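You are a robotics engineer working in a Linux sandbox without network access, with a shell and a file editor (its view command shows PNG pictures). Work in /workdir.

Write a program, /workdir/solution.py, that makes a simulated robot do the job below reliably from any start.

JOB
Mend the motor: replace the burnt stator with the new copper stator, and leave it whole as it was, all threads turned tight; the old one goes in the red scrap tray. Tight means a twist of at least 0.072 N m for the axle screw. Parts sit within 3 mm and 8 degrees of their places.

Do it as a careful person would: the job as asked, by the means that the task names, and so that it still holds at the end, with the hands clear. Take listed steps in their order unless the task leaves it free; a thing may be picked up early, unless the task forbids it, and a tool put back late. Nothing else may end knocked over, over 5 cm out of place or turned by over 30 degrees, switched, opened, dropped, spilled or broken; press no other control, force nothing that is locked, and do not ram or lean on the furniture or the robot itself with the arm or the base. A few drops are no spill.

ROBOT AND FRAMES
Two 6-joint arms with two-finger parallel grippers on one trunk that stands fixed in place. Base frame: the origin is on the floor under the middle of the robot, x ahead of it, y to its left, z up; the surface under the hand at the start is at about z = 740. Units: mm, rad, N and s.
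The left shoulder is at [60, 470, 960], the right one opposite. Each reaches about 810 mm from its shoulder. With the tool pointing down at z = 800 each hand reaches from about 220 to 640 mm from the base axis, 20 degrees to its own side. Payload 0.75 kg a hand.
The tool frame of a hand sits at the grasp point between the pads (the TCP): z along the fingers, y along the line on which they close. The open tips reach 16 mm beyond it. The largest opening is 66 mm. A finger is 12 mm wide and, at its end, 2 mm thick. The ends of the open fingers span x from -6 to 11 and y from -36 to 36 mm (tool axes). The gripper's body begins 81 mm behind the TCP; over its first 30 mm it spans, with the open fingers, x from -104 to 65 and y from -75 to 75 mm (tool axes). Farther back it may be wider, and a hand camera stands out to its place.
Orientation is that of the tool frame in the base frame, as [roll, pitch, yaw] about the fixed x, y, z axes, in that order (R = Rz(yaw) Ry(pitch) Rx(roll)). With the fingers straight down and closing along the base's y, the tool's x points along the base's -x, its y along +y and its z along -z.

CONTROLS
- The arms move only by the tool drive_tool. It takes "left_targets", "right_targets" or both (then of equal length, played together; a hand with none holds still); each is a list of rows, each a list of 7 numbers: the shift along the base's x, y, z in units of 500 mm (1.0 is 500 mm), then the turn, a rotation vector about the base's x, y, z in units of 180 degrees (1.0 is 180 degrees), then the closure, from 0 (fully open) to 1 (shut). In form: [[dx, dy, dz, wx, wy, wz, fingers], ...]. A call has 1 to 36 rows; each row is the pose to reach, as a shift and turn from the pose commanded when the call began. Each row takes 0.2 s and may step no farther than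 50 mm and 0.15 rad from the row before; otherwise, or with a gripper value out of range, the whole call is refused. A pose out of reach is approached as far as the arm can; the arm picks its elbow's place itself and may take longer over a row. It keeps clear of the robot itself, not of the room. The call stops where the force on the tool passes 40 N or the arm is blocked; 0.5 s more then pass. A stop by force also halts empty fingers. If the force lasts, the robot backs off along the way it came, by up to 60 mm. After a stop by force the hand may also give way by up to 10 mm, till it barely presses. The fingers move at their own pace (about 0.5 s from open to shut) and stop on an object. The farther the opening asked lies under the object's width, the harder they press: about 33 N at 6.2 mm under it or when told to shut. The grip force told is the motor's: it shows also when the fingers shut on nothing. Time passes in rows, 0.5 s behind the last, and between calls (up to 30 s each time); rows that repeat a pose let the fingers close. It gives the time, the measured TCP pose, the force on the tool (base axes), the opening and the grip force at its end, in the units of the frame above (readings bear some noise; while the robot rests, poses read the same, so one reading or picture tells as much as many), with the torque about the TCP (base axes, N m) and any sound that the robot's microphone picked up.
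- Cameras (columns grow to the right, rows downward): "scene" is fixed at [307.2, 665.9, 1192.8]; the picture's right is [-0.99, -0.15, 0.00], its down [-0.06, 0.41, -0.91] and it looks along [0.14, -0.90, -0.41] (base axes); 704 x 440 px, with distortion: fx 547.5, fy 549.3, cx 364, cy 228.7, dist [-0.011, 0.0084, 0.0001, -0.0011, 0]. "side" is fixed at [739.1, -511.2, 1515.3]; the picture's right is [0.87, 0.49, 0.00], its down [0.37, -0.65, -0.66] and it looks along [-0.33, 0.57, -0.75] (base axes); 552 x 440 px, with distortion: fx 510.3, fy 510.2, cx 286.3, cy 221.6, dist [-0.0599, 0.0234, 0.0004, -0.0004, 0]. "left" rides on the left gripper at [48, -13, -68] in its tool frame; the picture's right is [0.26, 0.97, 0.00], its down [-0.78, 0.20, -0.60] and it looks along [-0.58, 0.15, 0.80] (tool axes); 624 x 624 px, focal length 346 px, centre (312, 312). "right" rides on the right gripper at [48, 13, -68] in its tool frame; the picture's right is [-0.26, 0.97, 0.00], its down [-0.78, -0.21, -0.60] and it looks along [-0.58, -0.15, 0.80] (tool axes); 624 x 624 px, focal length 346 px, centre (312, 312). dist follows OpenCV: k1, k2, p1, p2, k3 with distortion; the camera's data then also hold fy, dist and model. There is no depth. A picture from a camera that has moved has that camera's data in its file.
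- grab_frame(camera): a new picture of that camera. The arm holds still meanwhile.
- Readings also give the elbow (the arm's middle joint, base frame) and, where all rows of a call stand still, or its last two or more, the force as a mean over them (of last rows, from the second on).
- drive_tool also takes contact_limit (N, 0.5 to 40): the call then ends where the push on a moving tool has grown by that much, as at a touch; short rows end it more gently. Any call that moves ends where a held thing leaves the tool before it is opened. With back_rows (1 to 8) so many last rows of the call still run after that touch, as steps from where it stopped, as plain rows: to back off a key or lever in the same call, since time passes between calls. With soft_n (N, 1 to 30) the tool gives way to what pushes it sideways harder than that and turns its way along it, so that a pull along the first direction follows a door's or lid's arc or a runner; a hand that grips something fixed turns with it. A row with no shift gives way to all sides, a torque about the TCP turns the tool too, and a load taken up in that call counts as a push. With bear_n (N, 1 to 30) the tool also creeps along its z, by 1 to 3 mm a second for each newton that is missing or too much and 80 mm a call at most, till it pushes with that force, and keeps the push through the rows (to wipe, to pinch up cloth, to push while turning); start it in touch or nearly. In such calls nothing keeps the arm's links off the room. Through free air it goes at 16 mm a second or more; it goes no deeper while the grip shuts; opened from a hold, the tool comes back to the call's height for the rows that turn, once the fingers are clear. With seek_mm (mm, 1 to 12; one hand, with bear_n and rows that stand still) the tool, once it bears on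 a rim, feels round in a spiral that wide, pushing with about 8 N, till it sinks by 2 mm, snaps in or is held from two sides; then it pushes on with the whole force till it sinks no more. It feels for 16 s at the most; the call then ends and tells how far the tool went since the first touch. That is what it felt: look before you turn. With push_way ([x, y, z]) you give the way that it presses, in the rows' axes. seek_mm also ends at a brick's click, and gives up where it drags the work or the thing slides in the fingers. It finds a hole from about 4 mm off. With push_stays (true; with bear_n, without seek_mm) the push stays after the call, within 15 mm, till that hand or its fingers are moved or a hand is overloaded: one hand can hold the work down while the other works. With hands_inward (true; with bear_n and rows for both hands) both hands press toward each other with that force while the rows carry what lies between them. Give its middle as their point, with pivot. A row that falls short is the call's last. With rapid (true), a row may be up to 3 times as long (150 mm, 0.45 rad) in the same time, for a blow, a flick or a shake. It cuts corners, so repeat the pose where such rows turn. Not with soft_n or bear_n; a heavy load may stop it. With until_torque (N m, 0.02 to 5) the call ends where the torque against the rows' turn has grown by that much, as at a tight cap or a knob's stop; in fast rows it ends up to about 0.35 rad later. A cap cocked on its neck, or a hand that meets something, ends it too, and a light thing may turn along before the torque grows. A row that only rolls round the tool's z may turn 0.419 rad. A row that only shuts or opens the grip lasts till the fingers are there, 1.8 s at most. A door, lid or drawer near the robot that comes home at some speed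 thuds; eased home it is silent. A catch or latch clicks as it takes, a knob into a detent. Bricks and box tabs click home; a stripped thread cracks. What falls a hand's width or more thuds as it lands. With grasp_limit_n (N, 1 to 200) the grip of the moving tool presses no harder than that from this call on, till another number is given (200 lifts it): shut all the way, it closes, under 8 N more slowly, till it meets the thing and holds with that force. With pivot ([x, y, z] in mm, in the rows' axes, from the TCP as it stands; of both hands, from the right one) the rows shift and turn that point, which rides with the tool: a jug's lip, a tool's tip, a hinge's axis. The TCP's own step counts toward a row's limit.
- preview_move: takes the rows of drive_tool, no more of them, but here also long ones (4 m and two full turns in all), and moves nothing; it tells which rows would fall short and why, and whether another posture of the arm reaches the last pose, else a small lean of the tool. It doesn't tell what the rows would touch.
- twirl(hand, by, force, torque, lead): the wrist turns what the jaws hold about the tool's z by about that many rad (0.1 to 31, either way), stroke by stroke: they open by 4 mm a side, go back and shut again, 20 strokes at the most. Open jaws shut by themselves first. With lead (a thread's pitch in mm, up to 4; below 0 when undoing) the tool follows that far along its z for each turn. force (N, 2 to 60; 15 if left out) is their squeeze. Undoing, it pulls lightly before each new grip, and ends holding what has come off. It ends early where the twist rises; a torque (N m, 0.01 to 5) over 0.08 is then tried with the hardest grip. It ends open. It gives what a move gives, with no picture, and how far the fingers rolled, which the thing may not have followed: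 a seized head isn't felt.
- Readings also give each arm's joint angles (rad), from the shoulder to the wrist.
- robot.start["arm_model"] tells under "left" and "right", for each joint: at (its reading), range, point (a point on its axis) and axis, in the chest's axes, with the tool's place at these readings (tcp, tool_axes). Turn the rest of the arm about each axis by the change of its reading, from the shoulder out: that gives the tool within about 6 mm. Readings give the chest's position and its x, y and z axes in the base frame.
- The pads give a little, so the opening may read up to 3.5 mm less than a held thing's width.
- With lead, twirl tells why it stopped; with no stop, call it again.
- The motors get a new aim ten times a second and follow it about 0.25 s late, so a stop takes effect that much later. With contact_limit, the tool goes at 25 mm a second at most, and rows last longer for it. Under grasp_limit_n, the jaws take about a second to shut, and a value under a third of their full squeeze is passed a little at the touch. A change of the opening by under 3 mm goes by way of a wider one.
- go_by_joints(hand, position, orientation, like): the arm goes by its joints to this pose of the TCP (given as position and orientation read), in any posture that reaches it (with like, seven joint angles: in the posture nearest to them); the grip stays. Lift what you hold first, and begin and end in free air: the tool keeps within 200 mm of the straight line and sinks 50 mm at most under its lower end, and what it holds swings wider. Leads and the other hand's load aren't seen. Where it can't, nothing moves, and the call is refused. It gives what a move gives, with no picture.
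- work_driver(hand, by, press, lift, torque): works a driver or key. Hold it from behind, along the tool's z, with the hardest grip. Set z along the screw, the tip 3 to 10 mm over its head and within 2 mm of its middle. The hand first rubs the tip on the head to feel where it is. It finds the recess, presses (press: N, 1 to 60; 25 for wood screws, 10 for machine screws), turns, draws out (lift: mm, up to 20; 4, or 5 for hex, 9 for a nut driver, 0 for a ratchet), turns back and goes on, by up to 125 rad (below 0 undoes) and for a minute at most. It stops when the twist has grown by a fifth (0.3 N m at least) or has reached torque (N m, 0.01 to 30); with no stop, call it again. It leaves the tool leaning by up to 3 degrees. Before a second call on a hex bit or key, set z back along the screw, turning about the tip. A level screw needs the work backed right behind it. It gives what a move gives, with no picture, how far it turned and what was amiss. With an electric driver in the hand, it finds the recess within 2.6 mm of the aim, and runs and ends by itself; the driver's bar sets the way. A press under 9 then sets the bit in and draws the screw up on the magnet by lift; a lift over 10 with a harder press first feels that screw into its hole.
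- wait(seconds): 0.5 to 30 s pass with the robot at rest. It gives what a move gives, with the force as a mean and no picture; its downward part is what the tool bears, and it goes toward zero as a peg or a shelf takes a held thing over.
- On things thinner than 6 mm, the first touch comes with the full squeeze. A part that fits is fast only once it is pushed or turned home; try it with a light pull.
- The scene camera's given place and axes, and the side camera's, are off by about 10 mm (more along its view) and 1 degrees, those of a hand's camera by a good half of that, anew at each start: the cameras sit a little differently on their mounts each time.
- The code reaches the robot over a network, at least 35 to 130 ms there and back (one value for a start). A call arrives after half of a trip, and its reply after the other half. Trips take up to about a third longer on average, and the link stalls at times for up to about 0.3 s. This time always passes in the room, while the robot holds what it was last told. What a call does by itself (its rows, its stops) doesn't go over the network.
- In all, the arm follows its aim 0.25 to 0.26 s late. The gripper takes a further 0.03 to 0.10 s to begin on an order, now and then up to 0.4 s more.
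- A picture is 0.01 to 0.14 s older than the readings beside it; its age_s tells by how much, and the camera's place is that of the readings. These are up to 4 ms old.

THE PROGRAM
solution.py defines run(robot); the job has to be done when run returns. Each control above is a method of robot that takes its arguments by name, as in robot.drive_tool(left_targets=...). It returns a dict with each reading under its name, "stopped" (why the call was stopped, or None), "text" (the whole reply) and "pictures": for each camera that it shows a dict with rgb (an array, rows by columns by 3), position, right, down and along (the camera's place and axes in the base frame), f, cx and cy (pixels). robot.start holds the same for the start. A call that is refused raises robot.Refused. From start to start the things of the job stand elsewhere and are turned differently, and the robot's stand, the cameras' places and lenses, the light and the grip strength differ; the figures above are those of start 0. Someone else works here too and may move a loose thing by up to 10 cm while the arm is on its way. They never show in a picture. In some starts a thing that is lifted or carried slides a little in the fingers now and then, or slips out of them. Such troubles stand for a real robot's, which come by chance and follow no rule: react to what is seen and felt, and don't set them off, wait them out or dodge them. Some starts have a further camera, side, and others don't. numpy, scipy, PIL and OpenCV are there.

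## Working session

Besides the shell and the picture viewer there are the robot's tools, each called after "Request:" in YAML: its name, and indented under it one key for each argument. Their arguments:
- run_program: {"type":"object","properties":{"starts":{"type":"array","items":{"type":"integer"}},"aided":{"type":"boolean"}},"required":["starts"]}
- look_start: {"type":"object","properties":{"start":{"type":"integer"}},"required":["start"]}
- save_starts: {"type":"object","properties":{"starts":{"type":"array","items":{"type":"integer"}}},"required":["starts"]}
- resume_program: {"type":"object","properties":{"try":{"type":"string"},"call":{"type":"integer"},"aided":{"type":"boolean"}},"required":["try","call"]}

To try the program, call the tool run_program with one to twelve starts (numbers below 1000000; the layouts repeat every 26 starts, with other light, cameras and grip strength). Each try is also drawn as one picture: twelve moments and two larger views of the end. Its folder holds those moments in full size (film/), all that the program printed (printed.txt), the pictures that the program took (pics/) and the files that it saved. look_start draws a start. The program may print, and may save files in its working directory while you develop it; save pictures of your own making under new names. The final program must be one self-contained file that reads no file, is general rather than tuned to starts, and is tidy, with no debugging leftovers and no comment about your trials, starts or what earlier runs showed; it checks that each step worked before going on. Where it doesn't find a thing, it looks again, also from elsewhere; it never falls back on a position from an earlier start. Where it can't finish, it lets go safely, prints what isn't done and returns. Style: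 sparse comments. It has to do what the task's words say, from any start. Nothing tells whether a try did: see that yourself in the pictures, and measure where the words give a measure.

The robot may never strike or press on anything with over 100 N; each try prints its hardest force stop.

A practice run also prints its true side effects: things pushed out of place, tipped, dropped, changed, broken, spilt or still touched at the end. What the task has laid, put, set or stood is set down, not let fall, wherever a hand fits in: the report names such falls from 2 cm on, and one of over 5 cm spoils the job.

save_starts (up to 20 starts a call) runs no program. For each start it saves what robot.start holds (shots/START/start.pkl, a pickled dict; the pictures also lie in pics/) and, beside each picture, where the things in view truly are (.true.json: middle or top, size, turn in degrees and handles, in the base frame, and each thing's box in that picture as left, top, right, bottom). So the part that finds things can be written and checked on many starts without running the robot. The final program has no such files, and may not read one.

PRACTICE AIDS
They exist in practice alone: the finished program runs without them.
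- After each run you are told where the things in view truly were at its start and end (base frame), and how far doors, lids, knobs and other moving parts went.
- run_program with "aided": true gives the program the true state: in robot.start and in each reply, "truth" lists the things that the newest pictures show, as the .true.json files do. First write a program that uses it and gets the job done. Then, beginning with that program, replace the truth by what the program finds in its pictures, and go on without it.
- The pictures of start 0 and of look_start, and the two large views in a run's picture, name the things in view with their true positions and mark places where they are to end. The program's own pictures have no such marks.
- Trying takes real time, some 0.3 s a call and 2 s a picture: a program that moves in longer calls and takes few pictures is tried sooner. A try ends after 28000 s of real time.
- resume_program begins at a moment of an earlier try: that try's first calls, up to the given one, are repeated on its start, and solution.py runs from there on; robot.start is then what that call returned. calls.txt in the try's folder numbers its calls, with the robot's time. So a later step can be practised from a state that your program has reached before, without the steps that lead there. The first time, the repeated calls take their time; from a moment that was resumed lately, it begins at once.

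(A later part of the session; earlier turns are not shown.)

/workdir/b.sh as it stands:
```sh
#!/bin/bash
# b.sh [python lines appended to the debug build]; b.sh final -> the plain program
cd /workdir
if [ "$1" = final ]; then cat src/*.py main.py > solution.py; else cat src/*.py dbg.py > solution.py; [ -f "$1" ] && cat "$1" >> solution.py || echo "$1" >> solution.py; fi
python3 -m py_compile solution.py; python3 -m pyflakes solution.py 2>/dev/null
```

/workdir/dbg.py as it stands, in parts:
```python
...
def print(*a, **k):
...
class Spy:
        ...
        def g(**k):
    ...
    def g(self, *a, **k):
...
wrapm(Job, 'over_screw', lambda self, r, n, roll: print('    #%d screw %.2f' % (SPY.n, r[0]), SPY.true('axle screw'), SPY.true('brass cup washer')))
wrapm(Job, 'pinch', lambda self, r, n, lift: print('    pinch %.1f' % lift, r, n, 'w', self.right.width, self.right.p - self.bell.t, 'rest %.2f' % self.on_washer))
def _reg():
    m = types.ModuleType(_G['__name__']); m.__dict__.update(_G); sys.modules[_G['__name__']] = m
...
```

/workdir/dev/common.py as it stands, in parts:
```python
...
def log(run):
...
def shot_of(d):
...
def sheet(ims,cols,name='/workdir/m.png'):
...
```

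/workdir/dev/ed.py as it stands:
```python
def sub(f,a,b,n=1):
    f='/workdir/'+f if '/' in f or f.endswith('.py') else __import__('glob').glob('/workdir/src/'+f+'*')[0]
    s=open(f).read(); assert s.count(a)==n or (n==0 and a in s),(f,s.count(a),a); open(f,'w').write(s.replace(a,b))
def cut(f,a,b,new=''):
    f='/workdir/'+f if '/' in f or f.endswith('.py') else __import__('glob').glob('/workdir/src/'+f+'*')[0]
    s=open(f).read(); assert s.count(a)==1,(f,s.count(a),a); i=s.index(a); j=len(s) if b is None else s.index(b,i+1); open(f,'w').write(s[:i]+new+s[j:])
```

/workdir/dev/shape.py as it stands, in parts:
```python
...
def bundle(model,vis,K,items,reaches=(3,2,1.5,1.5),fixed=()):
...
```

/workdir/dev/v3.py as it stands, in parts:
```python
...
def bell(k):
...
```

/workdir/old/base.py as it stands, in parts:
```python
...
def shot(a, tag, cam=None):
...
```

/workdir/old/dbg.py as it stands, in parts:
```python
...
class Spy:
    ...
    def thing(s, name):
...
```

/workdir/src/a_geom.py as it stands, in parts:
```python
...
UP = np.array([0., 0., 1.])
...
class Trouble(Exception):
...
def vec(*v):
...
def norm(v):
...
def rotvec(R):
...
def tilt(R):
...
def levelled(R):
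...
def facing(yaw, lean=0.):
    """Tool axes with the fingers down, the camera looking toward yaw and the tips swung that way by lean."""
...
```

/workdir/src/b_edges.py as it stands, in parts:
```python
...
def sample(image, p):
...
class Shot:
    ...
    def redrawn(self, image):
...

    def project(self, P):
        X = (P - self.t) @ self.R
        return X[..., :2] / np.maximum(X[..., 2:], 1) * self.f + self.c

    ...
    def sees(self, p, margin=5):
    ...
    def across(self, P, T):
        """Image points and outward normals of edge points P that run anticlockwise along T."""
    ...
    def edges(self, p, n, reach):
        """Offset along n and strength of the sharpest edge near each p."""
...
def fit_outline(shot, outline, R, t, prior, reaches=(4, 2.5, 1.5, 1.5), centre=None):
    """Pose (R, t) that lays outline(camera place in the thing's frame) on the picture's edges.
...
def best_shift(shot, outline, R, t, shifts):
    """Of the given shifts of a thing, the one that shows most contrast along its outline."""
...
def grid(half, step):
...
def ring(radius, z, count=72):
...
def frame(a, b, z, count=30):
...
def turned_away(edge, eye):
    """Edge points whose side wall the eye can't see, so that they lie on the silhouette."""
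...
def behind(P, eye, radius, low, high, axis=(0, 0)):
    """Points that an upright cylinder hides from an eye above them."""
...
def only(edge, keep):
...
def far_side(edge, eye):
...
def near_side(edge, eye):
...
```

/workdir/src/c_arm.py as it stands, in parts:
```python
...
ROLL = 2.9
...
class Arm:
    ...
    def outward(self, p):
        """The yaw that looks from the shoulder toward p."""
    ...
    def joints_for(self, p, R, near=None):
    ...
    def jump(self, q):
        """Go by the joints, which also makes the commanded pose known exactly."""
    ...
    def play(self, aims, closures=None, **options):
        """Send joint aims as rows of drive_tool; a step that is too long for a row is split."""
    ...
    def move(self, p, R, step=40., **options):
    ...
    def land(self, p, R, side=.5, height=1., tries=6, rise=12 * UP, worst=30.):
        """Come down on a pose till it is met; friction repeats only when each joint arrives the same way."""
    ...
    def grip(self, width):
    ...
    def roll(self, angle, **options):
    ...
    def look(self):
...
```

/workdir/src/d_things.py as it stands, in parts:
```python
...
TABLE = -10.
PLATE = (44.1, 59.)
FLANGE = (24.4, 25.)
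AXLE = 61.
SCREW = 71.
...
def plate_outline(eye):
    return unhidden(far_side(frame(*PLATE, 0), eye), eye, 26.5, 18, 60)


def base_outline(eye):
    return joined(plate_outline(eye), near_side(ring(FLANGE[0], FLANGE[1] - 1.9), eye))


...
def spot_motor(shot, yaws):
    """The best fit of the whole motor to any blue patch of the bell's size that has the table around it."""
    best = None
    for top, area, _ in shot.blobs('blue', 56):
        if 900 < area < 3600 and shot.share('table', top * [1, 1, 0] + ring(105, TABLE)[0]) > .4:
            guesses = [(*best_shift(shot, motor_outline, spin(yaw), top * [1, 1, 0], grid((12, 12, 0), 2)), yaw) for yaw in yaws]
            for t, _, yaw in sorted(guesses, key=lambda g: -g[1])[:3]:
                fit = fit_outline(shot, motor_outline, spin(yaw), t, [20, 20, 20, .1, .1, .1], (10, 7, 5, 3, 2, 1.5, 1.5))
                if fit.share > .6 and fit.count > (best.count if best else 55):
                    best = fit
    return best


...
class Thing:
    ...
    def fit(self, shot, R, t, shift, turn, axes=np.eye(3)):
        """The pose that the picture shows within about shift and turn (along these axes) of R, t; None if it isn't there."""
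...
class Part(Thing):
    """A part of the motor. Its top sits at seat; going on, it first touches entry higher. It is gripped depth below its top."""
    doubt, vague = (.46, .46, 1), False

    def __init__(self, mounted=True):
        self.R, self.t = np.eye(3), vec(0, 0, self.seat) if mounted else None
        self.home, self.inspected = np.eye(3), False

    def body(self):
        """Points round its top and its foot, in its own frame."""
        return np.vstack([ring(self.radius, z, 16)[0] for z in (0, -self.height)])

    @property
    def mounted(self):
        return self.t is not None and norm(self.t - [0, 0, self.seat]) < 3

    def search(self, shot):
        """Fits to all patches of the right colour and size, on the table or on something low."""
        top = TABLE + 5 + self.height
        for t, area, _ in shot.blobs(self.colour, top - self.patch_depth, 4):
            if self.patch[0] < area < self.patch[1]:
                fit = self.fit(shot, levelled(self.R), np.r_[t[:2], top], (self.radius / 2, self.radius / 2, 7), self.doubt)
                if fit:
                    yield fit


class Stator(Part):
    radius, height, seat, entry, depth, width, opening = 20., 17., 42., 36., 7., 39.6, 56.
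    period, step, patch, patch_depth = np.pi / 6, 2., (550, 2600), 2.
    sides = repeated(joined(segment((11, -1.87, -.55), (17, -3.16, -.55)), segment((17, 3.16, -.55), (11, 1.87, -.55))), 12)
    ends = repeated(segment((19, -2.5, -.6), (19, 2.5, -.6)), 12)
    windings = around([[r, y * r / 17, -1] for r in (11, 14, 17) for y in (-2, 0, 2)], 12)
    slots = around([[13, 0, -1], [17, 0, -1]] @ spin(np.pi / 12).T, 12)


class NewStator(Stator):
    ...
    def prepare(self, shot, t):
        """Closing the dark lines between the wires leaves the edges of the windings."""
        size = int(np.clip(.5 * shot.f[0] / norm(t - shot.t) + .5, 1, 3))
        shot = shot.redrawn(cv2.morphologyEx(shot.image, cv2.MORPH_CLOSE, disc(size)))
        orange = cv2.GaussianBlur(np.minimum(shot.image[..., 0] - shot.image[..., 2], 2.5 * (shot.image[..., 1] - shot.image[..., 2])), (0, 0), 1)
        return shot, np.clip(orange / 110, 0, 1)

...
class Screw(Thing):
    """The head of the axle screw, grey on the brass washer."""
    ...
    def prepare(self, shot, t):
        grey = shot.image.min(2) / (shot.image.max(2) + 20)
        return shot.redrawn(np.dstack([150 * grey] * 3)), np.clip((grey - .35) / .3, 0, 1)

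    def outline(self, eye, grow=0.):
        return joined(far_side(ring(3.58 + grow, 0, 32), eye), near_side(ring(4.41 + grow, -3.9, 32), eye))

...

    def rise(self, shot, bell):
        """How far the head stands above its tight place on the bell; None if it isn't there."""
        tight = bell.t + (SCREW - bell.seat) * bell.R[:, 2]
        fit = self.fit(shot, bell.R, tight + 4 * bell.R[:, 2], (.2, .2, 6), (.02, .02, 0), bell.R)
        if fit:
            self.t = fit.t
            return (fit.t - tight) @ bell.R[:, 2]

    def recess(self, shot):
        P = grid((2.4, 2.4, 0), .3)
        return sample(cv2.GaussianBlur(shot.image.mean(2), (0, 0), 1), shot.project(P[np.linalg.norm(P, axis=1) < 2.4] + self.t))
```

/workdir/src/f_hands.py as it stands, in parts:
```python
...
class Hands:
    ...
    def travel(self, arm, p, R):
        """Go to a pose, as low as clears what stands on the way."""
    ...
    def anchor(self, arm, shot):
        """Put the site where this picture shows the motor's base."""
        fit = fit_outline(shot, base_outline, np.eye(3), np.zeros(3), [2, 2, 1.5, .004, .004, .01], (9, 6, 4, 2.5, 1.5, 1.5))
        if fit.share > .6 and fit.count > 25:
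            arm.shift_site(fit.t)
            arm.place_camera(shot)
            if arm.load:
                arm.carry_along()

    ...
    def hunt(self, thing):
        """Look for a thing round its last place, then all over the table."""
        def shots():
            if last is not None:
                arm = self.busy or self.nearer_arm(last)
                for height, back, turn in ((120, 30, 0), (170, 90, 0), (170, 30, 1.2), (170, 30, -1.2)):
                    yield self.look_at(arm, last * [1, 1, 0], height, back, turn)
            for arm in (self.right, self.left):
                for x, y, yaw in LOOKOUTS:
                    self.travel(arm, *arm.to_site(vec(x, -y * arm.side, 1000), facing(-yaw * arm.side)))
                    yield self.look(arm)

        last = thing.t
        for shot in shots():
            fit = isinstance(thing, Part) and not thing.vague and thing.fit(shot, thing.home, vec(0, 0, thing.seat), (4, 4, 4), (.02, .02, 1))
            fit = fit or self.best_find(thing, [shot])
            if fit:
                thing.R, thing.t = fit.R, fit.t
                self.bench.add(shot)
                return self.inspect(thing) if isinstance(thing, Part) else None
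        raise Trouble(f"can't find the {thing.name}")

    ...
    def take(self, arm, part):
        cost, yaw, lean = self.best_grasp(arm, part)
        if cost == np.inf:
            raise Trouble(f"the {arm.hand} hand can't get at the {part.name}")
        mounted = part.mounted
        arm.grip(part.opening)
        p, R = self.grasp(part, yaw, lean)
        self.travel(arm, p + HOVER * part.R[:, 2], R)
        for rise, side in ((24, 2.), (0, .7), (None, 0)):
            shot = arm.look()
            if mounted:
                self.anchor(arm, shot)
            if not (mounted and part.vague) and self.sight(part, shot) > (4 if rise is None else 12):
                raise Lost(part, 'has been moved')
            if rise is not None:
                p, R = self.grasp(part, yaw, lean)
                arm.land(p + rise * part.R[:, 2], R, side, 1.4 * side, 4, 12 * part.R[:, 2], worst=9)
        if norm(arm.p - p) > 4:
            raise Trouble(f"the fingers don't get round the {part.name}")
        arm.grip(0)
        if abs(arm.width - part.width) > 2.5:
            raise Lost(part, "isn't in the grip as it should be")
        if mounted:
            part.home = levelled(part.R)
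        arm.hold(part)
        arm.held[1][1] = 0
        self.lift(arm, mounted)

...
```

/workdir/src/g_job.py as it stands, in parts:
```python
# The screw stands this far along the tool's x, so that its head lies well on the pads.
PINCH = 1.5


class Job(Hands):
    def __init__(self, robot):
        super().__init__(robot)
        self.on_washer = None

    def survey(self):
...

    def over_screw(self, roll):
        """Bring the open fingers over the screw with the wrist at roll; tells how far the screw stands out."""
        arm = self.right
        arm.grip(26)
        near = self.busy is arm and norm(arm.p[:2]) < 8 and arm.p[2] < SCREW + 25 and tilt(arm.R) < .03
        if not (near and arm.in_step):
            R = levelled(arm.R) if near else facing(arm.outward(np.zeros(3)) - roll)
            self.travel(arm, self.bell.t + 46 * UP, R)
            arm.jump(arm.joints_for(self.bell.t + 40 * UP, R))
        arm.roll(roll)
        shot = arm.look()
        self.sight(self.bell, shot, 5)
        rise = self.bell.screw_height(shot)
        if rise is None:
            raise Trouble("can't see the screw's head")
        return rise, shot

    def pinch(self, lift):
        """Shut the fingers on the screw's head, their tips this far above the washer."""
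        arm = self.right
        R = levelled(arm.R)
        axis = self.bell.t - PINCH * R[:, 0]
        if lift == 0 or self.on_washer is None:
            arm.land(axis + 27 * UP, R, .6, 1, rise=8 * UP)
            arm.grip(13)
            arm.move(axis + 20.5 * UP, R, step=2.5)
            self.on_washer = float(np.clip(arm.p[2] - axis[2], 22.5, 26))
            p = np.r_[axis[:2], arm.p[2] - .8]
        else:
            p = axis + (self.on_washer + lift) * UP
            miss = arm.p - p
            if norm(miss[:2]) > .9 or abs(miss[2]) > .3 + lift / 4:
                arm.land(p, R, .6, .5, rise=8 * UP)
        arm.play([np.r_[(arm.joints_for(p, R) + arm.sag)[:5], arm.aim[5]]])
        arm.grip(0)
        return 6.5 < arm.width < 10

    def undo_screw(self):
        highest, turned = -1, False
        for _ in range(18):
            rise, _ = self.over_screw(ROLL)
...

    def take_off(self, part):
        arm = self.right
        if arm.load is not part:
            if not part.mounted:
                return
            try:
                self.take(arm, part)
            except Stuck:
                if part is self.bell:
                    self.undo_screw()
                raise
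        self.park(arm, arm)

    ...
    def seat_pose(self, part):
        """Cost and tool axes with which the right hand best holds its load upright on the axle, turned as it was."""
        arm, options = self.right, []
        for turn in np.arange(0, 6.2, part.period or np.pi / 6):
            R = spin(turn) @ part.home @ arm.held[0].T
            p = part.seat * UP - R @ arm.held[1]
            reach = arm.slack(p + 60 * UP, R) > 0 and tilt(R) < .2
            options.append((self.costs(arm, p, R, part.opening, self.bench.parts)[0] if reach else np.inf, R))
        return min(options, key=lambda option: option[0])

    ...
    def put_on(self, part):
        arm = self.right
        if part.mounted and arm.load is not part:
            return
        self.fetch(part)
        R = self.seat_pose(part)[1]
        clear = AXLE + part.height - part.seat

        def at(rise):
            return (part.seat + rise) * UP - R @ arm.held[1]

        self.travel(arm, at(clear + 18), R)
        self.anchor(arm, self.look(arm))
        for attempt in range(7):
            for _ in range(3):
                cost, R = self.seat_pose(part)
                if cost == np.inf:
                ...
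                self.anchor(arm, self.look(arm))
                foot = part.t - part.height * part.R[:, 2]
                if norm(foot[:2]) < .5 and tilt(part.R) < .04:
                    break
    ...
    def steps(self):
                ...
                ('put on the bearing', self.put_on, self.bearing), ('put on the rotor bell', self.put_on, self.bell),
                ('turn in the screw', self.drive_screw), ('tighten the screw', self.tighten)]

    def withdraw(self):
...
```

View /workdir/m.png

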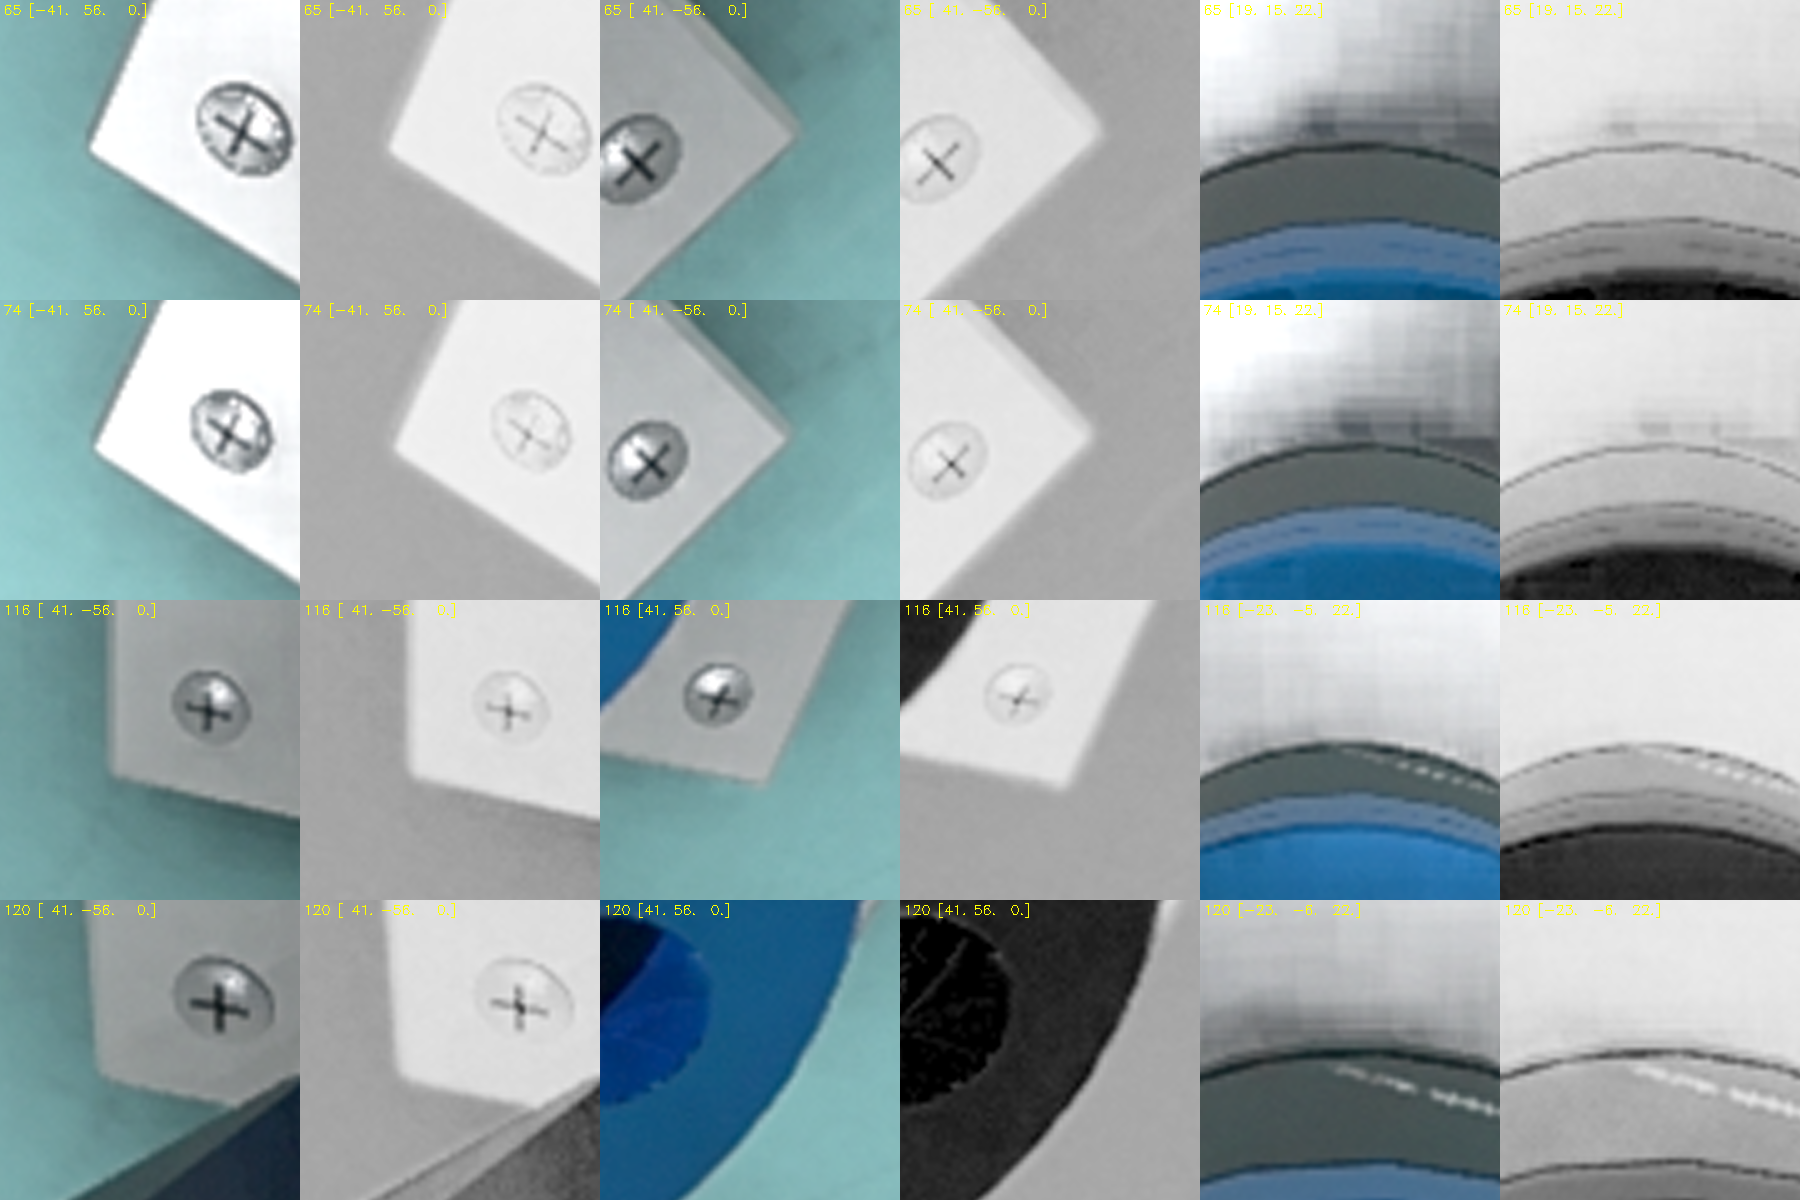

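```bash
cd /workdir && cat > dev/t6.py <<'E'
exec(open('/workdir/dev/shape.py').read())
def G(s): return s.redrawn(np.dstack([255*s.image.min(2)/(s.image.max(2)+20), .2*s.image.mean(2)]))
def model(k): return dict(top=frame(k['a']-k['c'],k['b']-k['c'],0),low=frame(k['a'],k['b'],-k['h']),fl=ring(k['r'],k['z']))
def vis(g,eye):
    P,T=g['top']; out=np.cross(T,UP); ch=((out+UP)*(eye-P)).sum(1)>0
    hid=behind(P,eye,26.5,18,60)|behind(P,eye,10,58,72)
    return dict(top=~ch&~hid,low=ch&turned_away(g['low'],eye)&~hid,fl=~turned_away(g['fl'],eye))
items=[]
for d in log('029')[6:]:
    s=G(shot_of(d))
    if d['hand']=='right' and norm(s.t)<260: items.append([s,np.eye(3),np.zeros(3),0,0])
c=vec(473.68,-155.15,749.3)
for d in log('013')[:17]+log('015')[:14]:
    s=G(shot_of(d)); s.t=s.t-c
    if norm(s.t[:2])<80: items.append([s,np.eye(3),np.zeros(3),0,0])
items=items[:8]+items[8:36:3]+items[36::2]
print(len(items))
K=dict(a=45,b=60,c=1.5,h=1.5,r=24.4,z=23.1)
bundle(model,vis,K,items,(6,4,3,2,1.5),fixed=('b',))
for it in items: print(it[0].t.round(),it[2],np.degrees(rotvec(it[1])))
E
time python3 dev/t6.py
```

```text
29
{'a': -19889.54, 'b': 60.0, 'c': 1003745.13, 'h': -2372622.92, 'r': 23.72, 'z': 27.14}
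   fl n 603 mad 0.11 in 0.98 strength 29
[-48.  14. 236.] [-1.1   0.44 -1.33] [-0.01 -0.1  -0.99]
[-47.   2. 175.] [-1.24  0.14  0.38] [0.02 0.03 0.01]
[ 33.  28. 158.] [1.19 1.33 1.25] [-0.04 -0.17 -0.75]
[ 32.  26. 138.] [1.05 1.32 1.61] [-0.08 -0.22  1.83]
[ 32.  26. 139.] [1.33 1.08 1.49] [-0.11 -0.24  1.26]
[ 31.  25. 137.] [1.16 1.17 1.03] [-0.05 -0.14  0.69]
[ 33.  27. 158.] [1.17 1.35 1.36] [-0.06 -0.17 -0.1 ]
[ 32.  26. 140.] [1.22 1.21 1.02] [-0.08 -0.18  0.2 ]
[ 33.  27. 156.] [1.19 1.62 1.02] [-0.05 -0.13 -0.41]
[-38.  -9. 156.] [-1.2  -0.4  -0.52] [ 0.02 -0.02 -0.1 ]
[ 32.  25. 157.] [0.93 0.4  1.16] [ 0.08 -0.03 -0.96]
[-37. -11. 111.] [-1.26 -0.53  0.29] [0.03 0.08 0.66]
[-38.  -9. 136.] [-1.13 -0.42 -0.95] [-0.05 -0.07 -0.87]
[-38. -10. 157.] [-1.27 -0.48  0.46] [-0.01  0.01 -0.27]
[ 32.  25. 158.] [0.5  0.94 3.85] [ 0.11 -0.17 -0.05]
[-38. -11. 112.] [-1.14 -0.67 -0.24] [-0.25 -0.12 -4.48]
[-38. -10. 135.] [-1.14 -0.38  0.03] [-0.   -0.03 -0.51]
[ 31.  23. 169.] [ 0.74  0.85 -0.41] [-0.03  0.01 -0.16]
[ 31.  25. 160.] [1.17 0.73 0.03] [-0.05 -0.05 -0.47]
[ 32.  24. 142.] [1.05 0.76 0.55] [-0.11 -0.13 -0.52]
[-37.  10. 110.] [-1.09 -0.02 -0.73] [ 0.04 -0.02 -0.78]
[-39.   8. 159.] [-0.86  0.07 -1.15] [-0.05 -0.08 -1.24]
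[-38.  10. 113.] [-0.75 -0.32 -1.58] [-0.09 -0.06 -0.8 ]
[-38.   9. 167.] [-0.33  0.19 -1.55] [-0.01 -0.1  -0.49]
[-37.  11.  99.] [-0.94  0.06 -1.04] [-0.11 -0.   -0.66]
[-37.   8. 181.] [-0.4   0.02 -1.07] [ 0.   -0.07  0.23]
[-34.  10. 127.] [-0.37 -0.28 -2.11] [-0.03 -0.12 -0.32]
[-35.   7. 180.] [-0.04 -0.04 -1.25] [ 0.01 -0.08  0.13]
[-35.  10. 108.] [-0.74 -0.21 -1.25] [ 0.02 -0.08 -0.42]
real	0m32.771s
user	0m37.266s
sys	0m1.760s
```

```bash
cd /workdir && sed -i "s/fixed=('b',)/fixed=('b','c')/" dev/t6.py && time python3 dev/t6.py
```

```text
29
{'a': 45.3, 'b': 60.0, 'c': 1.5, 'h': 2.1, 'r': 24.52, 'z': 23.37}
   low n 2045 mad 0.12 in 0.94 strength 24
   fl n 586 mad 0.15 in 0.99 strength 30
[-48.  14. 236.] [ 0.13 -0.   -1.46] [ 0.1  -0.24  0.09]
[-47.   2. 175.] [0.34 0.   0.03] [-0.1  -0.33  0.09]
[ 33.  28. 158.] [-0.02  0.46 -0.06] [ 0.19  0.13 -0.08]
[ 32.  26. 138.] [-0.26  0.46 -0.26] [0.25 0.03 0.01]
[ 32.  26. 139.] [ 0.05  0.24 -0.13] [ 0.14 -0.02 -0.05]
[ 31.  25. 137.] [-0.06  0.36 -0.38] [ 0.15  0.05 -0.08]
[ 33.  27. 158.] [-0.09  0.47 -0.5 ] [ 0.17  0.08 -0.14]
[ 32.  26. 140.] [ 0.03  0.42 -0.19] [ 0.21 -0.1  -0.06]
[ 33.  27. 156.] [ 0.02  0.77 -0.41] [ 0.2   0.05 -0.12]
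[-38.  -9. 156.] [ 0.26 -0.07  0.62] [ 0.21 -0.88 -0.34]
[ 32.  25. 157.] [-0.31 -0.42 -0.54] [ 0.22  0.12 -0.1 ]
[-37. -11. 111.] [ 0.33 -0.15  1.25] [ 0.16 -0.64 -0.21]
[-38.  -9. 136.] [0.28 0.   0.73] [ 0.25 -0.91 -0.41]
[-38. -10. 157.] [ 0.29 -0.09  0.71] [ 0.15 -0.88 -0.34]
[ 32.  25. 158.] [-0.72 -0.06  0.33] [ 0.38 -0.08 -0.15]
[-38. -11. 112.] [ 0.45 -0.08  1.3 ] [ 0.31 -1.06 -0.3 ]
[-38. -10. 135.] [ 0.28 -0.06  0.97] [ 0.08 -0.64 -0.16]
[ 31.  23. 169.] [-0.38  0.31 -1.03] [ 0.41  0.31 -0.38]
[ 31.  25. 160.] [ 0.02  0.06 -0.77] [ 0.28  0.25 -0.44]
[ 32.  24. 142.] [-0.21  0.12 -0.42] [ 0.33  0.21 -0.43]
[-37.  10. 110.] [ 0.3  -0.35  0.49] [-0.   -0.53 -0.37]
[-39.   8. 159.] [ 0.41 -0.17 -0.74] [-0.04 -0.35 -0.53]
[-38.  10. 113.] [ 0.51 -0.55  0.32] [ 0.1  -0.47 -0.4 ]
[-38.   9. 167.] [ 0.85  0.02 -0.32] [ 0.17 -0.44 -0.42]
[-37.  11.  99.] [ 0.32 -0.13  0.81] [ 0.16 -0.3  -0.57]
[-37.   8. 181.] [ 1.16 -0.17 -0.49] [ 0.09 -1.19 -0.12]
[-34.  10. 127.] [ 0.63 -0.52  0.16] [ 0.03 -0.27 -0.42]
[-35.   7. 180.] [ 1.52 -0.24 -0.38] [ 0.08 -1.29 -0.18]
[-35.  10. 108.] [ 0.48 -0.48  0.39] [ 0.12 -0.39 -0.39]
real	0m41.343s
user	0m50.797s
sys	0m1.328s
```

```bash
cd /workdir && sed -i "s|^def G(s).*|def G(s): return s.redrawn(np.dstack([100+s.image[...,1]-s.image[...,0], .15*s.image.mean(2)]))|" dev/t6.py && cat >> dev/t6.py <<'E'
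R=[]
for s,Q,t,*_ in items:
    g=model(K); eye=(s.t-t)@Q; v=vis(g,eye); P,T=only(g['low'],v['low']); p,n=s.across(P@Q.T+t,T@Q.T); off,st=s.edges(p,n,3); m=s.sees(p)&(st>2)
    out=np.cross(T,UP); ang=np.degrees(np.arctan2(-(out*(eye-P)).sum(1),(eye-P)[:,2])); R.append(np.c_[ang,off,st][m])
R=np.vstack(R)
for a in range(0,50,5):
    m=(R[:,0]>=a)&(R[:,0]<a+5)
    if m.any(): print(a,m.sum(),np.percentile(R[m,1],[10,50,90]),np.median(R[m,2]))
E
time python3 dev/t6.py
```

```text
29
{'a': 45.26, 'b': 60.0, 'c': 1.5, 'h': 1.92, 'r': 24.68, 'z': 21.94}
   low n 2033 mad 0.15 in 0.96 strength 8
   fl n 532 mad 0.16 in 0.98 strength 6
[-48.  14. 236.] [ 0.26 -0.06 -1.71] [-0.03 -0.02 -0.04]
[-47.   2. 175.] [0.48 0.05 0.1 ] [0.01 0.01 0.03]
[ 33.  28. 158.] [-0.07  0.31 -0.17] [ 0.26 -0.08 -0.12]
[ 32.  26. 138.] [-0.3   0.31 -0.3 ] [ 0.31 -0.17 -0.04]
[ 32.  26. 139.] [-0.01  0.11 -0.19] [ 0.2  -0.34 -0.06]
[ 31.  25. 137.] [-0.15  0.24 -0.41] [ 0.24 -0.41 -0.1 ]
[ 33.  27. 158.] [-0.15  0.26 -0.66] [ 0.25 -0.08 -0.23]
[ 32.  26. 140.] [-0.01  0.24 -0.27] [ 0.31 -0.3  -0.11]
[ 33.  27. 156.] [-0.02  0.6  -0.5 ] [ 0.28 -0.12 -0.17]
[-38.  -9. 156.] [0.98 0.05 0.53] [ 0.41 -2.   -0.04]
[ 32.  25. 157.] [-0.37 -0.59 -0.59] [ 0.27 -0.17 -0.13]
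[-37. -11. 111.] [ 0.36 -0.05  1.22] [ 0.1  -0.29 -0.23]
[-38.  -9. 136.] [ 0.32 -0.04  0.98] [ 0.14 -0.38 -0.23]
[-38. -10. 157.] [ 0.31 -0.07  0.85] [ 0.15 -0.41 -0.26]
[ 32.  25. 158.] [-0.79 -0.17  0.32] [ 0.37 -0.46 -0.16]
[-38. -11. 112.] [ 0.51 -0.04  1.33] [ 0.24 -0.46 -0.23]
[-38. -10. 135.] [ 0.3  -0.01  1.06] [ 0.05 -0.27 -0.17]
[ 31.  23. 169.] [-0.42  0.12 -1.15] [ 0.42  0.13 -0.41]
[ 31.  25. 160.] [-0.05 -0.04 -0.75] [ 0.31 -0.12 -0.42]
[ 32.  24. 142.] [-0.26 -0.04 -0.47] [ 0.38 -0.05 -0.46]
[-37.  10. 110.] [ 0.34 -0.38  0.37] [ 0.08 -0.07 -0.41]
[-39.   8. 159.] [ 1.1  -0.05  0.11] [ 0.21 -1.54 -0.22]
[-38.  10. 113.] [ 0.57 -0.58  0.17] [ 0.14 -0.   -0.43]
[-38.   9. 167.] [ 1.5  -0.04 -0.49] [ 0.08 -1.37 -0.11]
[-37.  11.  99.] [ 0.35 -0.15  0.64] [ 0.15  0.08 -0.55]
[-37.   8. 181.] [ 1.28 -0.19 -0.52] [ 0.02 -1.14 -0.05]
[-34.  10. 127.] [ 1.33 -0.61  0.  ] [-0.03 -1.32 -0.27]
[-35.   7. 180.] [ 1.63 -0.21 -0.03] [ 0.18 -1.25 -0.19]
[-35.  10. 108.] [ 1.21 -0.54  0.51] [ 0.09 -1.69 -0.3 ]
0 474 [-0.34  0.01  0.25] 5.983163118362427
5 152 [-0.28  0.04  0.23] 5.551016569137573
10 307 [-0.49 -0.03  0.43] 11.51200008392334
15 263 [-0.48  0.06  0.4 ] 8.06808853149414
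20 397 [-0.45 -0.    0.4 ] 8.102699279785156
25 340 [-0.43 -0.    0.26] 10.433441638946533
30 118 [-0.38 -0.04  0.17] 9.420581340789795
35 19 [-0.25 -0.03  0.1 ] 9.273482322692871
real	0m38.472s
user	0m48.223s
sys	0m1.285s
```

```bash
cd /workdir && python3 - <<'E'
exec(open('/workdir/dev/ed.py').read())
sub('d','PLATE = (44.1, 59.)','PLATE = (45.2, 60.1)')
sub('d','FLANGE = (24.4, 25.)','FLANGE = (24.5, 25.)')
sub('d','frame(*PLATE, 0)','frame(*PLATE, -2)')
sub('d','FLANGE[1] - 1.9','FLANGE[1] - 1.7')
sub('b','''    def project(self, P):''','''    def greyness(self):
        """The picture as bare metal shows in it: light and even, whatever the shading."""
        if 'greyness' not in self.cache:
            self.cache['greyness'] = self.redrawn(np.dstack([255 * self.image.min(2) / (self.image.max(2) + 20), .2 * self.image.mean(2)]))
        return self.cache['greyness']

    def project(self, P):''')
sub('d','''        grey = shot.image.min(2) / (shot.image.max(2) + 20)
        return shot.redrawn(np.dstack([150 * grey] * 3)), np.clip((grey - .35) / .3, 0, 1)
''','''        return shot.greyness(), np.clip((shot.greyness().image[..., 0] - 90) / 75, 0, 1)
''')
sub('d','far_side(ring(3.58 + grow, 0, 32), eye), near_side(ring(4.41 + grow, -3.9, 32), eye)','far_side(ring(4.45 + grow, -.8, 32), eye), near_side(ring(4.62 + grow, -3.2, 32), eye)')
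E
cat > dev/t5.py <<'E'
exec(open('/workdir/dev/common.py').read())
Screw.least_share=-1
L=log(sys.argv[1])
for d in L:
    if d['fits'] and d['fits'][0][0]=='rotor bell':
        s=shot_of(d); out=[]
        for z in (1.5,.3):
            f = fit_outline(s.greyness(), base_outline, np.eye(3), np.zeros(3), [2, 2, z, .002, .002, .01], (9, 6, 4, 2.5, 1.5, 1.5))
            b=d['fits'][0][2]-f.t; out+=['| %.2f %d'%(f.share,f.count),f.t,'bell',b]
        g=Screw().fit(s,np.eye(3),f.t+vec(0,0,75),(.3,.3,6),(.02,.02,0))
        print(d['n'],d['w'],*out,'screw',g.t-f.t,'%.2f'%g.share)
E
python3 dev/t5.py 029
```

```text
41 26.1 | 1.00 98 [ 0.05  0.4  -0.06] bell [ 0.27  0.31 59.25] | 1.00 97 [ 0.05  0.39 -0.02] bell [ 0.27  0.31 59.21] screw [ 0.26  0.11 72.18] 1.00
51 25.6 | 0.92 76 [-0.2   0.33  0.13] bell [ 0.36  0.26 58.34] | 0.92 76 [-0.21  0.34  0.08] bell [ 0.36  0.25 58.39] screw [ 0.51  0.16 72.42] 0.97
57 26.3 | 0.93 77 [0.11 0.11 0.12] bell [ 0.28  0.33 58.51] | 0.93 77 [0.11 0.11 0.08] bell [ 0.28  0.32 58.55] screw [ 0.38  0.24 73.25] 1.00
65 25.7 | 0.98 79 [-0.01  0.27 -0.22] bell [ 0.3   0.28 58.53] | 0.91 74 [-0.01  0.24 -0.09] bell [ 0.29  0.31 58.4 ] screw [ 0.28  0.19 73.52] 0.75
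74 25.9 | 1.00 98 [-0.03  0.41 -0.58] bell [ 0.3   0.28 59.34] | 0.91 89 [-0.02  0.35 -0.16] bell [ 0.29  0.34 58.92] screw [ 0.39  0.18 74.17] 1.00
82 26.0 | 0.92 76 [0.09 0.29 0.09] bell [ 0.25  0.25 58.43] | 0.92 76 [0.09 0.3  0.06] bell [ 0.26  0.24 58.46] screw [ 0.42  0.13 74.71] 0.84
91 26.1 | 0.99 94 [ 0.08  0.71 -0.45] bell [ 0.33  0.25 59.39] | 0.87 83 [ 0.08  0.65 -0.08] bell [ 0.33  0.31 59.01] screw [ 0.38  0.16 74.88] 0.94
100 26.0 | 1.00 96 [-0.15  0.72 -0.61] bell [ 0.39  0.2  59.33] | 0.89 85 [-0.15  0.64 -0.13] bell [ 0.4   0.28 58.86] screw [ 0.44  0.12 74.78] 1.00
112 25.9 | 0.92 76 [0.21 0.26 0.25] bell [ 0.19  0.29 58.43] | 0.93 77 [0.2  0.28 0.13] bell [ 0.19  0.26 58.55] screw [ 0.34  0.22 75.46] 0.84
116 65.9 | 0.75 87 [ 0.18 -0.06  0.61] bell [-1.13 -0.31 58.81] | 0.84 97 [ 0.19 -0.04  0.11] bell [-1.14 -0.33 59.31] screw [ 0.18 -0.01 75.42] 0.69
118 65.9 | 0.88 95 [ 0.08 -0.01  0.74] bell [-1.03 -0.32 58.38] | 0.67 73 [ 0.21 -0.22  0.25] bell [-1.16 -0.12 58.87] screw [-0.29 -0.06 74.02] 0.62
120 65.9 | 0.84 66 [ 0.22 -0.26  0.53] bell [-1.02 -0.2  58.26] | 0.76 62 [ 0.23 -0.37  0.13] bell [-1.03 -0.09 58.66] screw [-0.03  0.12 74.47] 0.91
134 26.0 | 0.96 92 [-0.26 -0.47 -0.58] bell [ 0.64 -0.12 59.34] | 0.84 81 [-0.26 -0.52 -0.2 ] bell [ 0.63 -0.07 58.95] screw [ 0.32  0.21 75.93] 0.88
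140 66.2 | 0.82 94 [ 0.06 -0.11  0.69] bell [-0.59 -0.59 58.85] | 0.88 101 [0.12 0.04 0.06] bell [-0.65 -0.74 59.48] screw [-0.21  0.03 74.48] 0.59
142 66.2 | 0.87 92 [ 0.17 -0.01  0.83] bell [-0.7  -0.8  58.26] | 0.75 80 [ 0.16 -0.25  0.19] bell [-0.7  -0.56 58.9 ] screw [-0.23 -0.03 74.46] 0.69
144 66.2 | 0.86 70 [ 0.21 -0.23  0.63] bell [-0.73 -0.52 58.21] | 0.80 65 [ 0.22 -0.35  0.23] bell [-0.74 -0.41 58.6 ] screw [-0.    0.17 74.33] 0.78
158 26.0 | 1.00 98 [-0.42 -0.04 -0.44] bell [ 0.25  0.41 59.49] | 0.97 95 [-0.44 -0.08 -0.11] bell [ 0.27  0.44 59.15] screw [ 0.36  0.11 75.59] 0.81
164 66.1 | 0.88 100 [ 0.12 -0.02  0.53] bell [-1.09 -0.12 58.7 ] | 0.87 98 [ 0.02 -0.    0.21] bell [-0.99 -0.14 59.02] screw [-0.38 -0.12 74.25] 0.75
166 66.1 | 0.72 77 [0.26 0.04 0.87] bell [-1.21 -0.21 58.17] | 0.60 65 [ 0.2  -0.2   0.19] bell [-1.15  0.04 58.85] screw [-0.48  0.06 74.51] 0.66
170 66.1 | 0.79 65 [ 0.26 -0.25  0.61] bell [-1.11  0.05 58.2 ] | 0.70 57 [ 0.25 -0.34  0.24] bell [-1.11  0.14 58.57] screw [ 0.02  0.22 74.37] 0.81
184 25.8 | 0.98 97 [-0.2  -0.07 -0.01] bell [ 0.42 -0.19 59.24] | 0.96 95 [-0.2  -0.07  0.02] bell [ 0.42 -0.18 59.21] screw [ 0.4   0.11 76.01] 1.00
190 65.7 | 0.83 95 [ 0.18 -0.06  0.67] bell [-0.98 -0.71 58.78] | 0.81 93 [ 0.2  -0.2   0.13] bell [-1.   -0.57 59.31] screw [-0.09  0.18 74.83] 0.44
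192 65.7 | 0.87 90 [ 0.05 -0.08  0.73] bell [-0.77 -0.75 58.43] | 0.75 78 [ 0.16 -0.19  0.19] bell [-0.88 -0.63 58.96] screw [-0.44 -0.14 74.6 ] 0.81
196 65.7 | 0.79 62 [ 0.31 -0.32  0.26] bell [-1.02 -0.42 58.68] | 0.84 66 [ 0.31 -0.37  0.11] bell [-1.01 -0.37 58.84] screw [ 0.07  0.34 74.49] 0.91
210 26.2 | 0.91 87 [-0.67 -0.16  0.61] bell [-0.12 -0.22 58.62] | 0.96 94 [-0.67 -0.06  0.11] bell [-0.12 -0.31 59.11] screw [ 0.43  0.12 76.31] 1.00
216 66.0 | 0.73 85 [ 0.21 -0.1   0.75] bell [-1.39 -0.81 58.47] | 0.76 89 [0.2  0.05 0.16] bell [-1.38 -0.96 59.05] screw [-0.1  -0.02 74.58] 0.53
218 66.0 | 0.74 78 [ 0.2  -0.1   0.89] bell [-1.4  -0.73 58.03] | 0.58 62 [ 0.16 -0.26  0.28] bell [-1.36 -0.58 58.64] screw [-0.54  0.01 74.47] 0.84
220 66.0 | 0.73 60 [ 0.44 -0.08  0.86] bell [-1.42 -0.64 58.02] | 0.77 63 [ 0.38 -0.47 -0.06] bell [-1.36 -0.24 58.93] screw [ 0.01  0.47 74.73] 0.78
234 26.1 | 0.96 95 [-0.13 -0.11 -0.26] bell [ 0.73  0.38 59.16] | 0.96 95 [-0.14 -0.13 -0.1 ] bell [ 0.74  0.4  59.  ] screw [ 0.34  0.08 76.08] 0.88
240 66.1 | 0.91 105 [ 0.12 -0.07  0.58] bell [-0.5  -0.11 58.96] | 0.92 106 [ 0.15 -0.11  0.3 ] bell [-0.53 -0.07 59.23] screw [-0.27  0.18 73.98] 0.62
242 66.1 | 0.89 93 [ 0.12 -0.06  0.71] bell [-0.45 -0.07 58.5 ] | 0.71 75 [ 0.18 -0.16  0.28] bell [-0.51  0.02 58.93] screw [-0.36 -0.13 74.25] 0.62
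245 66.1 | 0.94 77 [ 0.15 -0.19  0.65] bell [-0.58 -0.01 58.25] | 0.90 74 [ 0.15 -0.22  0.5 ] bell [-0.57  0.03 58.39] screw [ 0.05  0.11 73.99] 0.81
259 26.0 | 0.90 89 [-0.31 -0.04  0.32] bell [-0.11 -0.24 58.68] | 0.98 97 [-0.32 -0.01  0.12] bell [-0.11 -0.28 58.88] screw [ 0.38  0.19 76.2 ] 1.00
```

```bash
cd /workdir && python3 - <<'E'
exec(open('/workdir/dev/ed.py').read())
cut('d','    def rise(self, shot, bell)',None,'''    def recess(self, shot):
        """The head's top as seen from straight above, at 10 px a mm."""
        P = (grid((3, 3, 0), .1) + self.t).reshape(61, 61, 3)
        return sample(cv2.GaussianBlur(shot.image.mean(2), (0, 0), .8), shot.project(P))


def likeness(a, b):
    return float(cv2.matchTemplate(a, b[10:-10, 10:-10], cv2.TM_CCOEFF_NORMED).max())
''')
sub('d','''            guesses = [(*best_shift(shot, motor_outline''','''            shot = shot
            guesses = [(*best_shift(shot, motor_outline''')
sub('d','''            shot = shot
''','')
sub('d','fit = fit_outline(shot, motor_outline,','fit = fit_outline(shot.greyness(), motor_outline,')
sub('f','fit_outline(shot, base_outline, np.eye(3), np.zeros(3), [2, 2, 1.5, .004, .004, .01]','fit_outline(shot.greyness(), base_outline, np.eye(3), np.zeros(3), [2, 2, .8, .002, .002, .01]')
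sub('d','''        self.home, self.inspected = np.eye(3), False''','''        self.home, self.inspected = (np.eye(3), np.zeros(3)), False''')
sub('f','thing.fit(shot, thing.home, ','thing.fit(shot, thing.home[0], ')
sub('f','''            part.home = levelled(part.R)''','''            part.home = levelled(part.R), np.clip(part.t, -1, 1) * [1, 1, 0]''')
sub('g','part.home @ arm.held','part.home[0] @ arm.held')
sub('g','''        self.on_washer = None
''','''        self.screw, self.tight, self.on_washer = Screw(), None, None
''')
cut('g','    def over_screw','    def take_off','''    def over_screw(self, roll):
        """Bring the open fingers over the screw with the wrist at roll; tells how far the screw stands out."""
        arm = self.right
        arm.grip(26)
        near = self.busy is arm and norm(arm.p[:2]) < 8 and arm.p[2] < SCREW + 25 and tilt(arm.R) < .03
        if not (near and arm.in_step):
            R = levelled(arm.R) if near else facing(arm.outward(np.zeros(3)) - roll)
            self.travel(arm, (SCREW + 28) * UP, R)
            arm.jump(arm.joints_for((SCREW + 21) * UP, R))
        arm.roll(roll)
        shot = arm.look()
        self.anchor(arm, shot)
        fit = self.screw.fit(shot, np.eye(3), (SCREW + 4) * UP, (.3, .3, 6), (.01, .01, 0))
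        if not fit:
            raise Trouble("can't see the screw's head")
        self.screw.t, self.tight = fit.t, self.tight or fit.t[2]
        return fit.t[2] - self.tight, shot

    def pinch(self, rise):
        """Shut the fingers on the screw's head; while that is low, their tips rest on the washer."""
        arm = self.right
        R = levelled(arm.R)
        axis = self.screw.t * [1, 1, 0] - PINCH * R[:, 0]
        if rise < LOW or self.on_washer is None:
            arm.land(axis + (SCREW + 14.5) * UP, R, .6, 1, rise=8 * UP)
            arm.grip(13)
            arm.move(axis + (SCREW + 8) * UP, R, step=2.5)
            self.on_washer = float(np.clip(arm.p[2], SCREW + 10, SCREW + 13.5))
            p = axis + (arm.p[2] - .8) * UP
        else:
            p = axis + (self.on_washer + 1 + min(rise, 4) / 2) * UP
            miss = arm.p - p
            if norm(miss[:2]) > .9 or abs(miss[2]) > .5 + min(rise, 4) / 6:
                arm.land(p, R, .6, .5, rise=8 * UP)
        arm.play([np.r_[(arm.joints_for(p, R) + arm.sag)[:5], arm.aim[5]]])
        arm.grip(0)
        return 6.5 < arm.width < 10

    def undo_screw(self):
        strokes = spare = 0
        for _ in range(20):
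            rise, _ = self.over_screw(ROLL)
            if self.pinch(rise) and self.right.roll(-ROLL):
                strokes, spare = strokes + 1, spare + (rise > 4)
                if spare == 2 or strokes == 12:
                    return
        raise Trouble("the screw doesn't come out")

    def tighten(self):
        """Turn the screw in, and on with the hardest grip till its head twice fails to follow the fingers."""
        before, stalls = None, 0
        for _ in range(30):
            rise, shot = self.over_screw(-ROLL)
            recess = self.screw.recess(shot)
            stalls = stalls + 1 if before is not None and likeness(recess, before) > .9 else 0
            if stalls == 2:
                return
            before = None
            if self.pinch(rise):
                before = recess if rise < LOW else None
                self.right.roll(ROLL if rise > LOW else np.pi / 4 + np.pi / 2 * np.clip(int(rise / .25), 1, 3) - ROLL)
        raise Trouble("the screw doesn't get tight")

''')
sub('g','''PINCH = 1.5
''','''PINCH = 1.5
LOW = .8
''')
sub('g','''
                ('turn in the screw', self.drive_screw), ('tighten the screw', self.tighten)]''','''
                ('turn the screw tight', self.tighten)]''')
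sub('g','''            return (part.seat + rise) * UP - R @ arm.held[1]
''','''            return aim + (part.seat + rise) * UP - R @ arm.held[1]
''')
sub('g','''        clear = AXLE + part.height - part.seat

''','''        clear, aim = AXLE + part.height - part.seat, part.home[1]

''')
sub('g','''        for attempt in range(7):
''','''        for aim in part.home[1] + np.vstack([np.zeros((2, 3)), ring(part.play, 0, 6)[0]]):
''')
sub('g','foot = part.t - part.height * part.R[:, 2]','foot = part.t - part.height * part.R[:, 2] - aim')
sub('d','''    period, step, patch, patch_depth = np.pi / 6, 2.,''','''    play = 1.5
    period, step, patch, patch_depth = np.pi / 6, 2.,''')
sub('d','''    doubt, vague = (.46, .46, 1), False''','''    doubt, vague, play = (.46, .46, 1), False, .8''')
sub('dbg.py',"""lambda self, r, n, lift: print('    pinch %.1f' % lift, r, n, 'w', self.right.width, self.right.p - self.bell.t,""","""lambda self, r, n, lift: print('    pinch %.1f' % lift, r, n, 'w', self.right.width, self.right.p,""")
sub('dbg.py',"def _reg():","""_likeness = likeness
def likeness(a, b):
    r = _likeness(a, b); print('    likeness %.3f' % r); return r
def _reg():""")
E
cat > dev/t5.py <<'E'
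exec(open('/workdir/dev/common.py').read())
L=log(sys.argv[1]); R=[];Y=[]
for d in L:
    if d['fits'] and d['w']<30:
        s=shot_of(d)
        f = fit_outline(s.greyness(), base_outline, np.eye(3), np.zeros(3), [2, 2, .8, .002, .002, .01], (9, 6, 4, 2.5, 1.5, 1.5))
        c=Screw(); c.t=c.fit(s,np.eye(3),f.t+vec(0,0,75),(.3,.3,6),(.02,.02,0)).t; R.append(c.recess(s)); Y.append(d['truth']['axle screw'][1])
for y,a in zip(Y,R): print(int(y)%90,np.array([likeness(a,b) for b in R]))
sheet([np.dstack([cv2.resize(np.clip(r*2,0,255).astype(np.uint8),(180,180))]*3) for r in R],8)
E
python3 dev/t5.py 029; ./b.sh ""
```

```text
0 [1.   0.56 0.63 0.8  0.93 0.59 0.74 0.7  0.42 0.37 0.29 0.37 0.3  0.33 0.39]
62 [0.65 1.   0.31 0.77 0.65 0.92 0.53 0.59 0.58 0.46 0.35 0.28 0.24 0.27 0.33]
33 [0.66 0.39 1.   0.71 0.63 0.38 0.44 0.35 0.75 0.65 0.59 0.68 0.66 0.6  0.59]
4 [0.78 0.68 0.7  1.   0.72 0.75 0.69 0.65 0.36 0.57 0.6  0.6  0.58 0.56 0.58]
4 [0.92 0.56 0.59 0.79 1.   0.5  0.69 0.67 0.49 0.45 0.31 0.43 0.35 0.36 0.46]
66 [0.67 0.91 0.25 0.82 0.57 1.   0.53 0.53 0.51 0.44 0.33 0.3  0.24 0.28 0.39]
66 [0.78 0.59 0.74 0.7  0.7  0.61 1.   0.95 0.39 0.68 0.67 0.69 0.71 0.67 0.7 ]
66 [0.78 0.63 0.71 0.73 0.72 0.62 0.95 1.   0.42 0.71 0.7  0.72 0.69 0.66 0.72]
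39 [0.38 0.36 0.74 0.43 0.47 0.24 0.3  0.23 1.   0.35 0.33 0.35 0.33 0.28 0.32]
39 [0.56 0.74 0.72 0.62 0.5  0.73 0.67 0.73 0.41 1.   0.91 0.94 0.92 0.94 0.92]
39 [0.53 0.69 0.67 0.73 0.51 0.7  0.56 0.58 0.38 0.92 1.   0.91 0.94 0.91 0.93]
39 [0.61 0.61 0.74 0.72 0.61 0.65 0.66 0.71 0.38 0.94 0.91 1.   0.93 0.9  0.95]
39 [0.56 0.69 0.72 0.72 0.5  0.68 0.69 0.73 0.39 0.93 0.94 0.93 1.   0.96 0.96]
39 [0.53 0.7  0.65 0.52 0.47 0.74 0.6  0.63 0.37 0.95 0.91 0.9  0.96 1.   0.93]
39 [0.57 0.71 0.68 0.66 0.54 0.77 0.64 0.67 0.41 0.92 0.92 0.95 0.96 0.93 1.  ]
```

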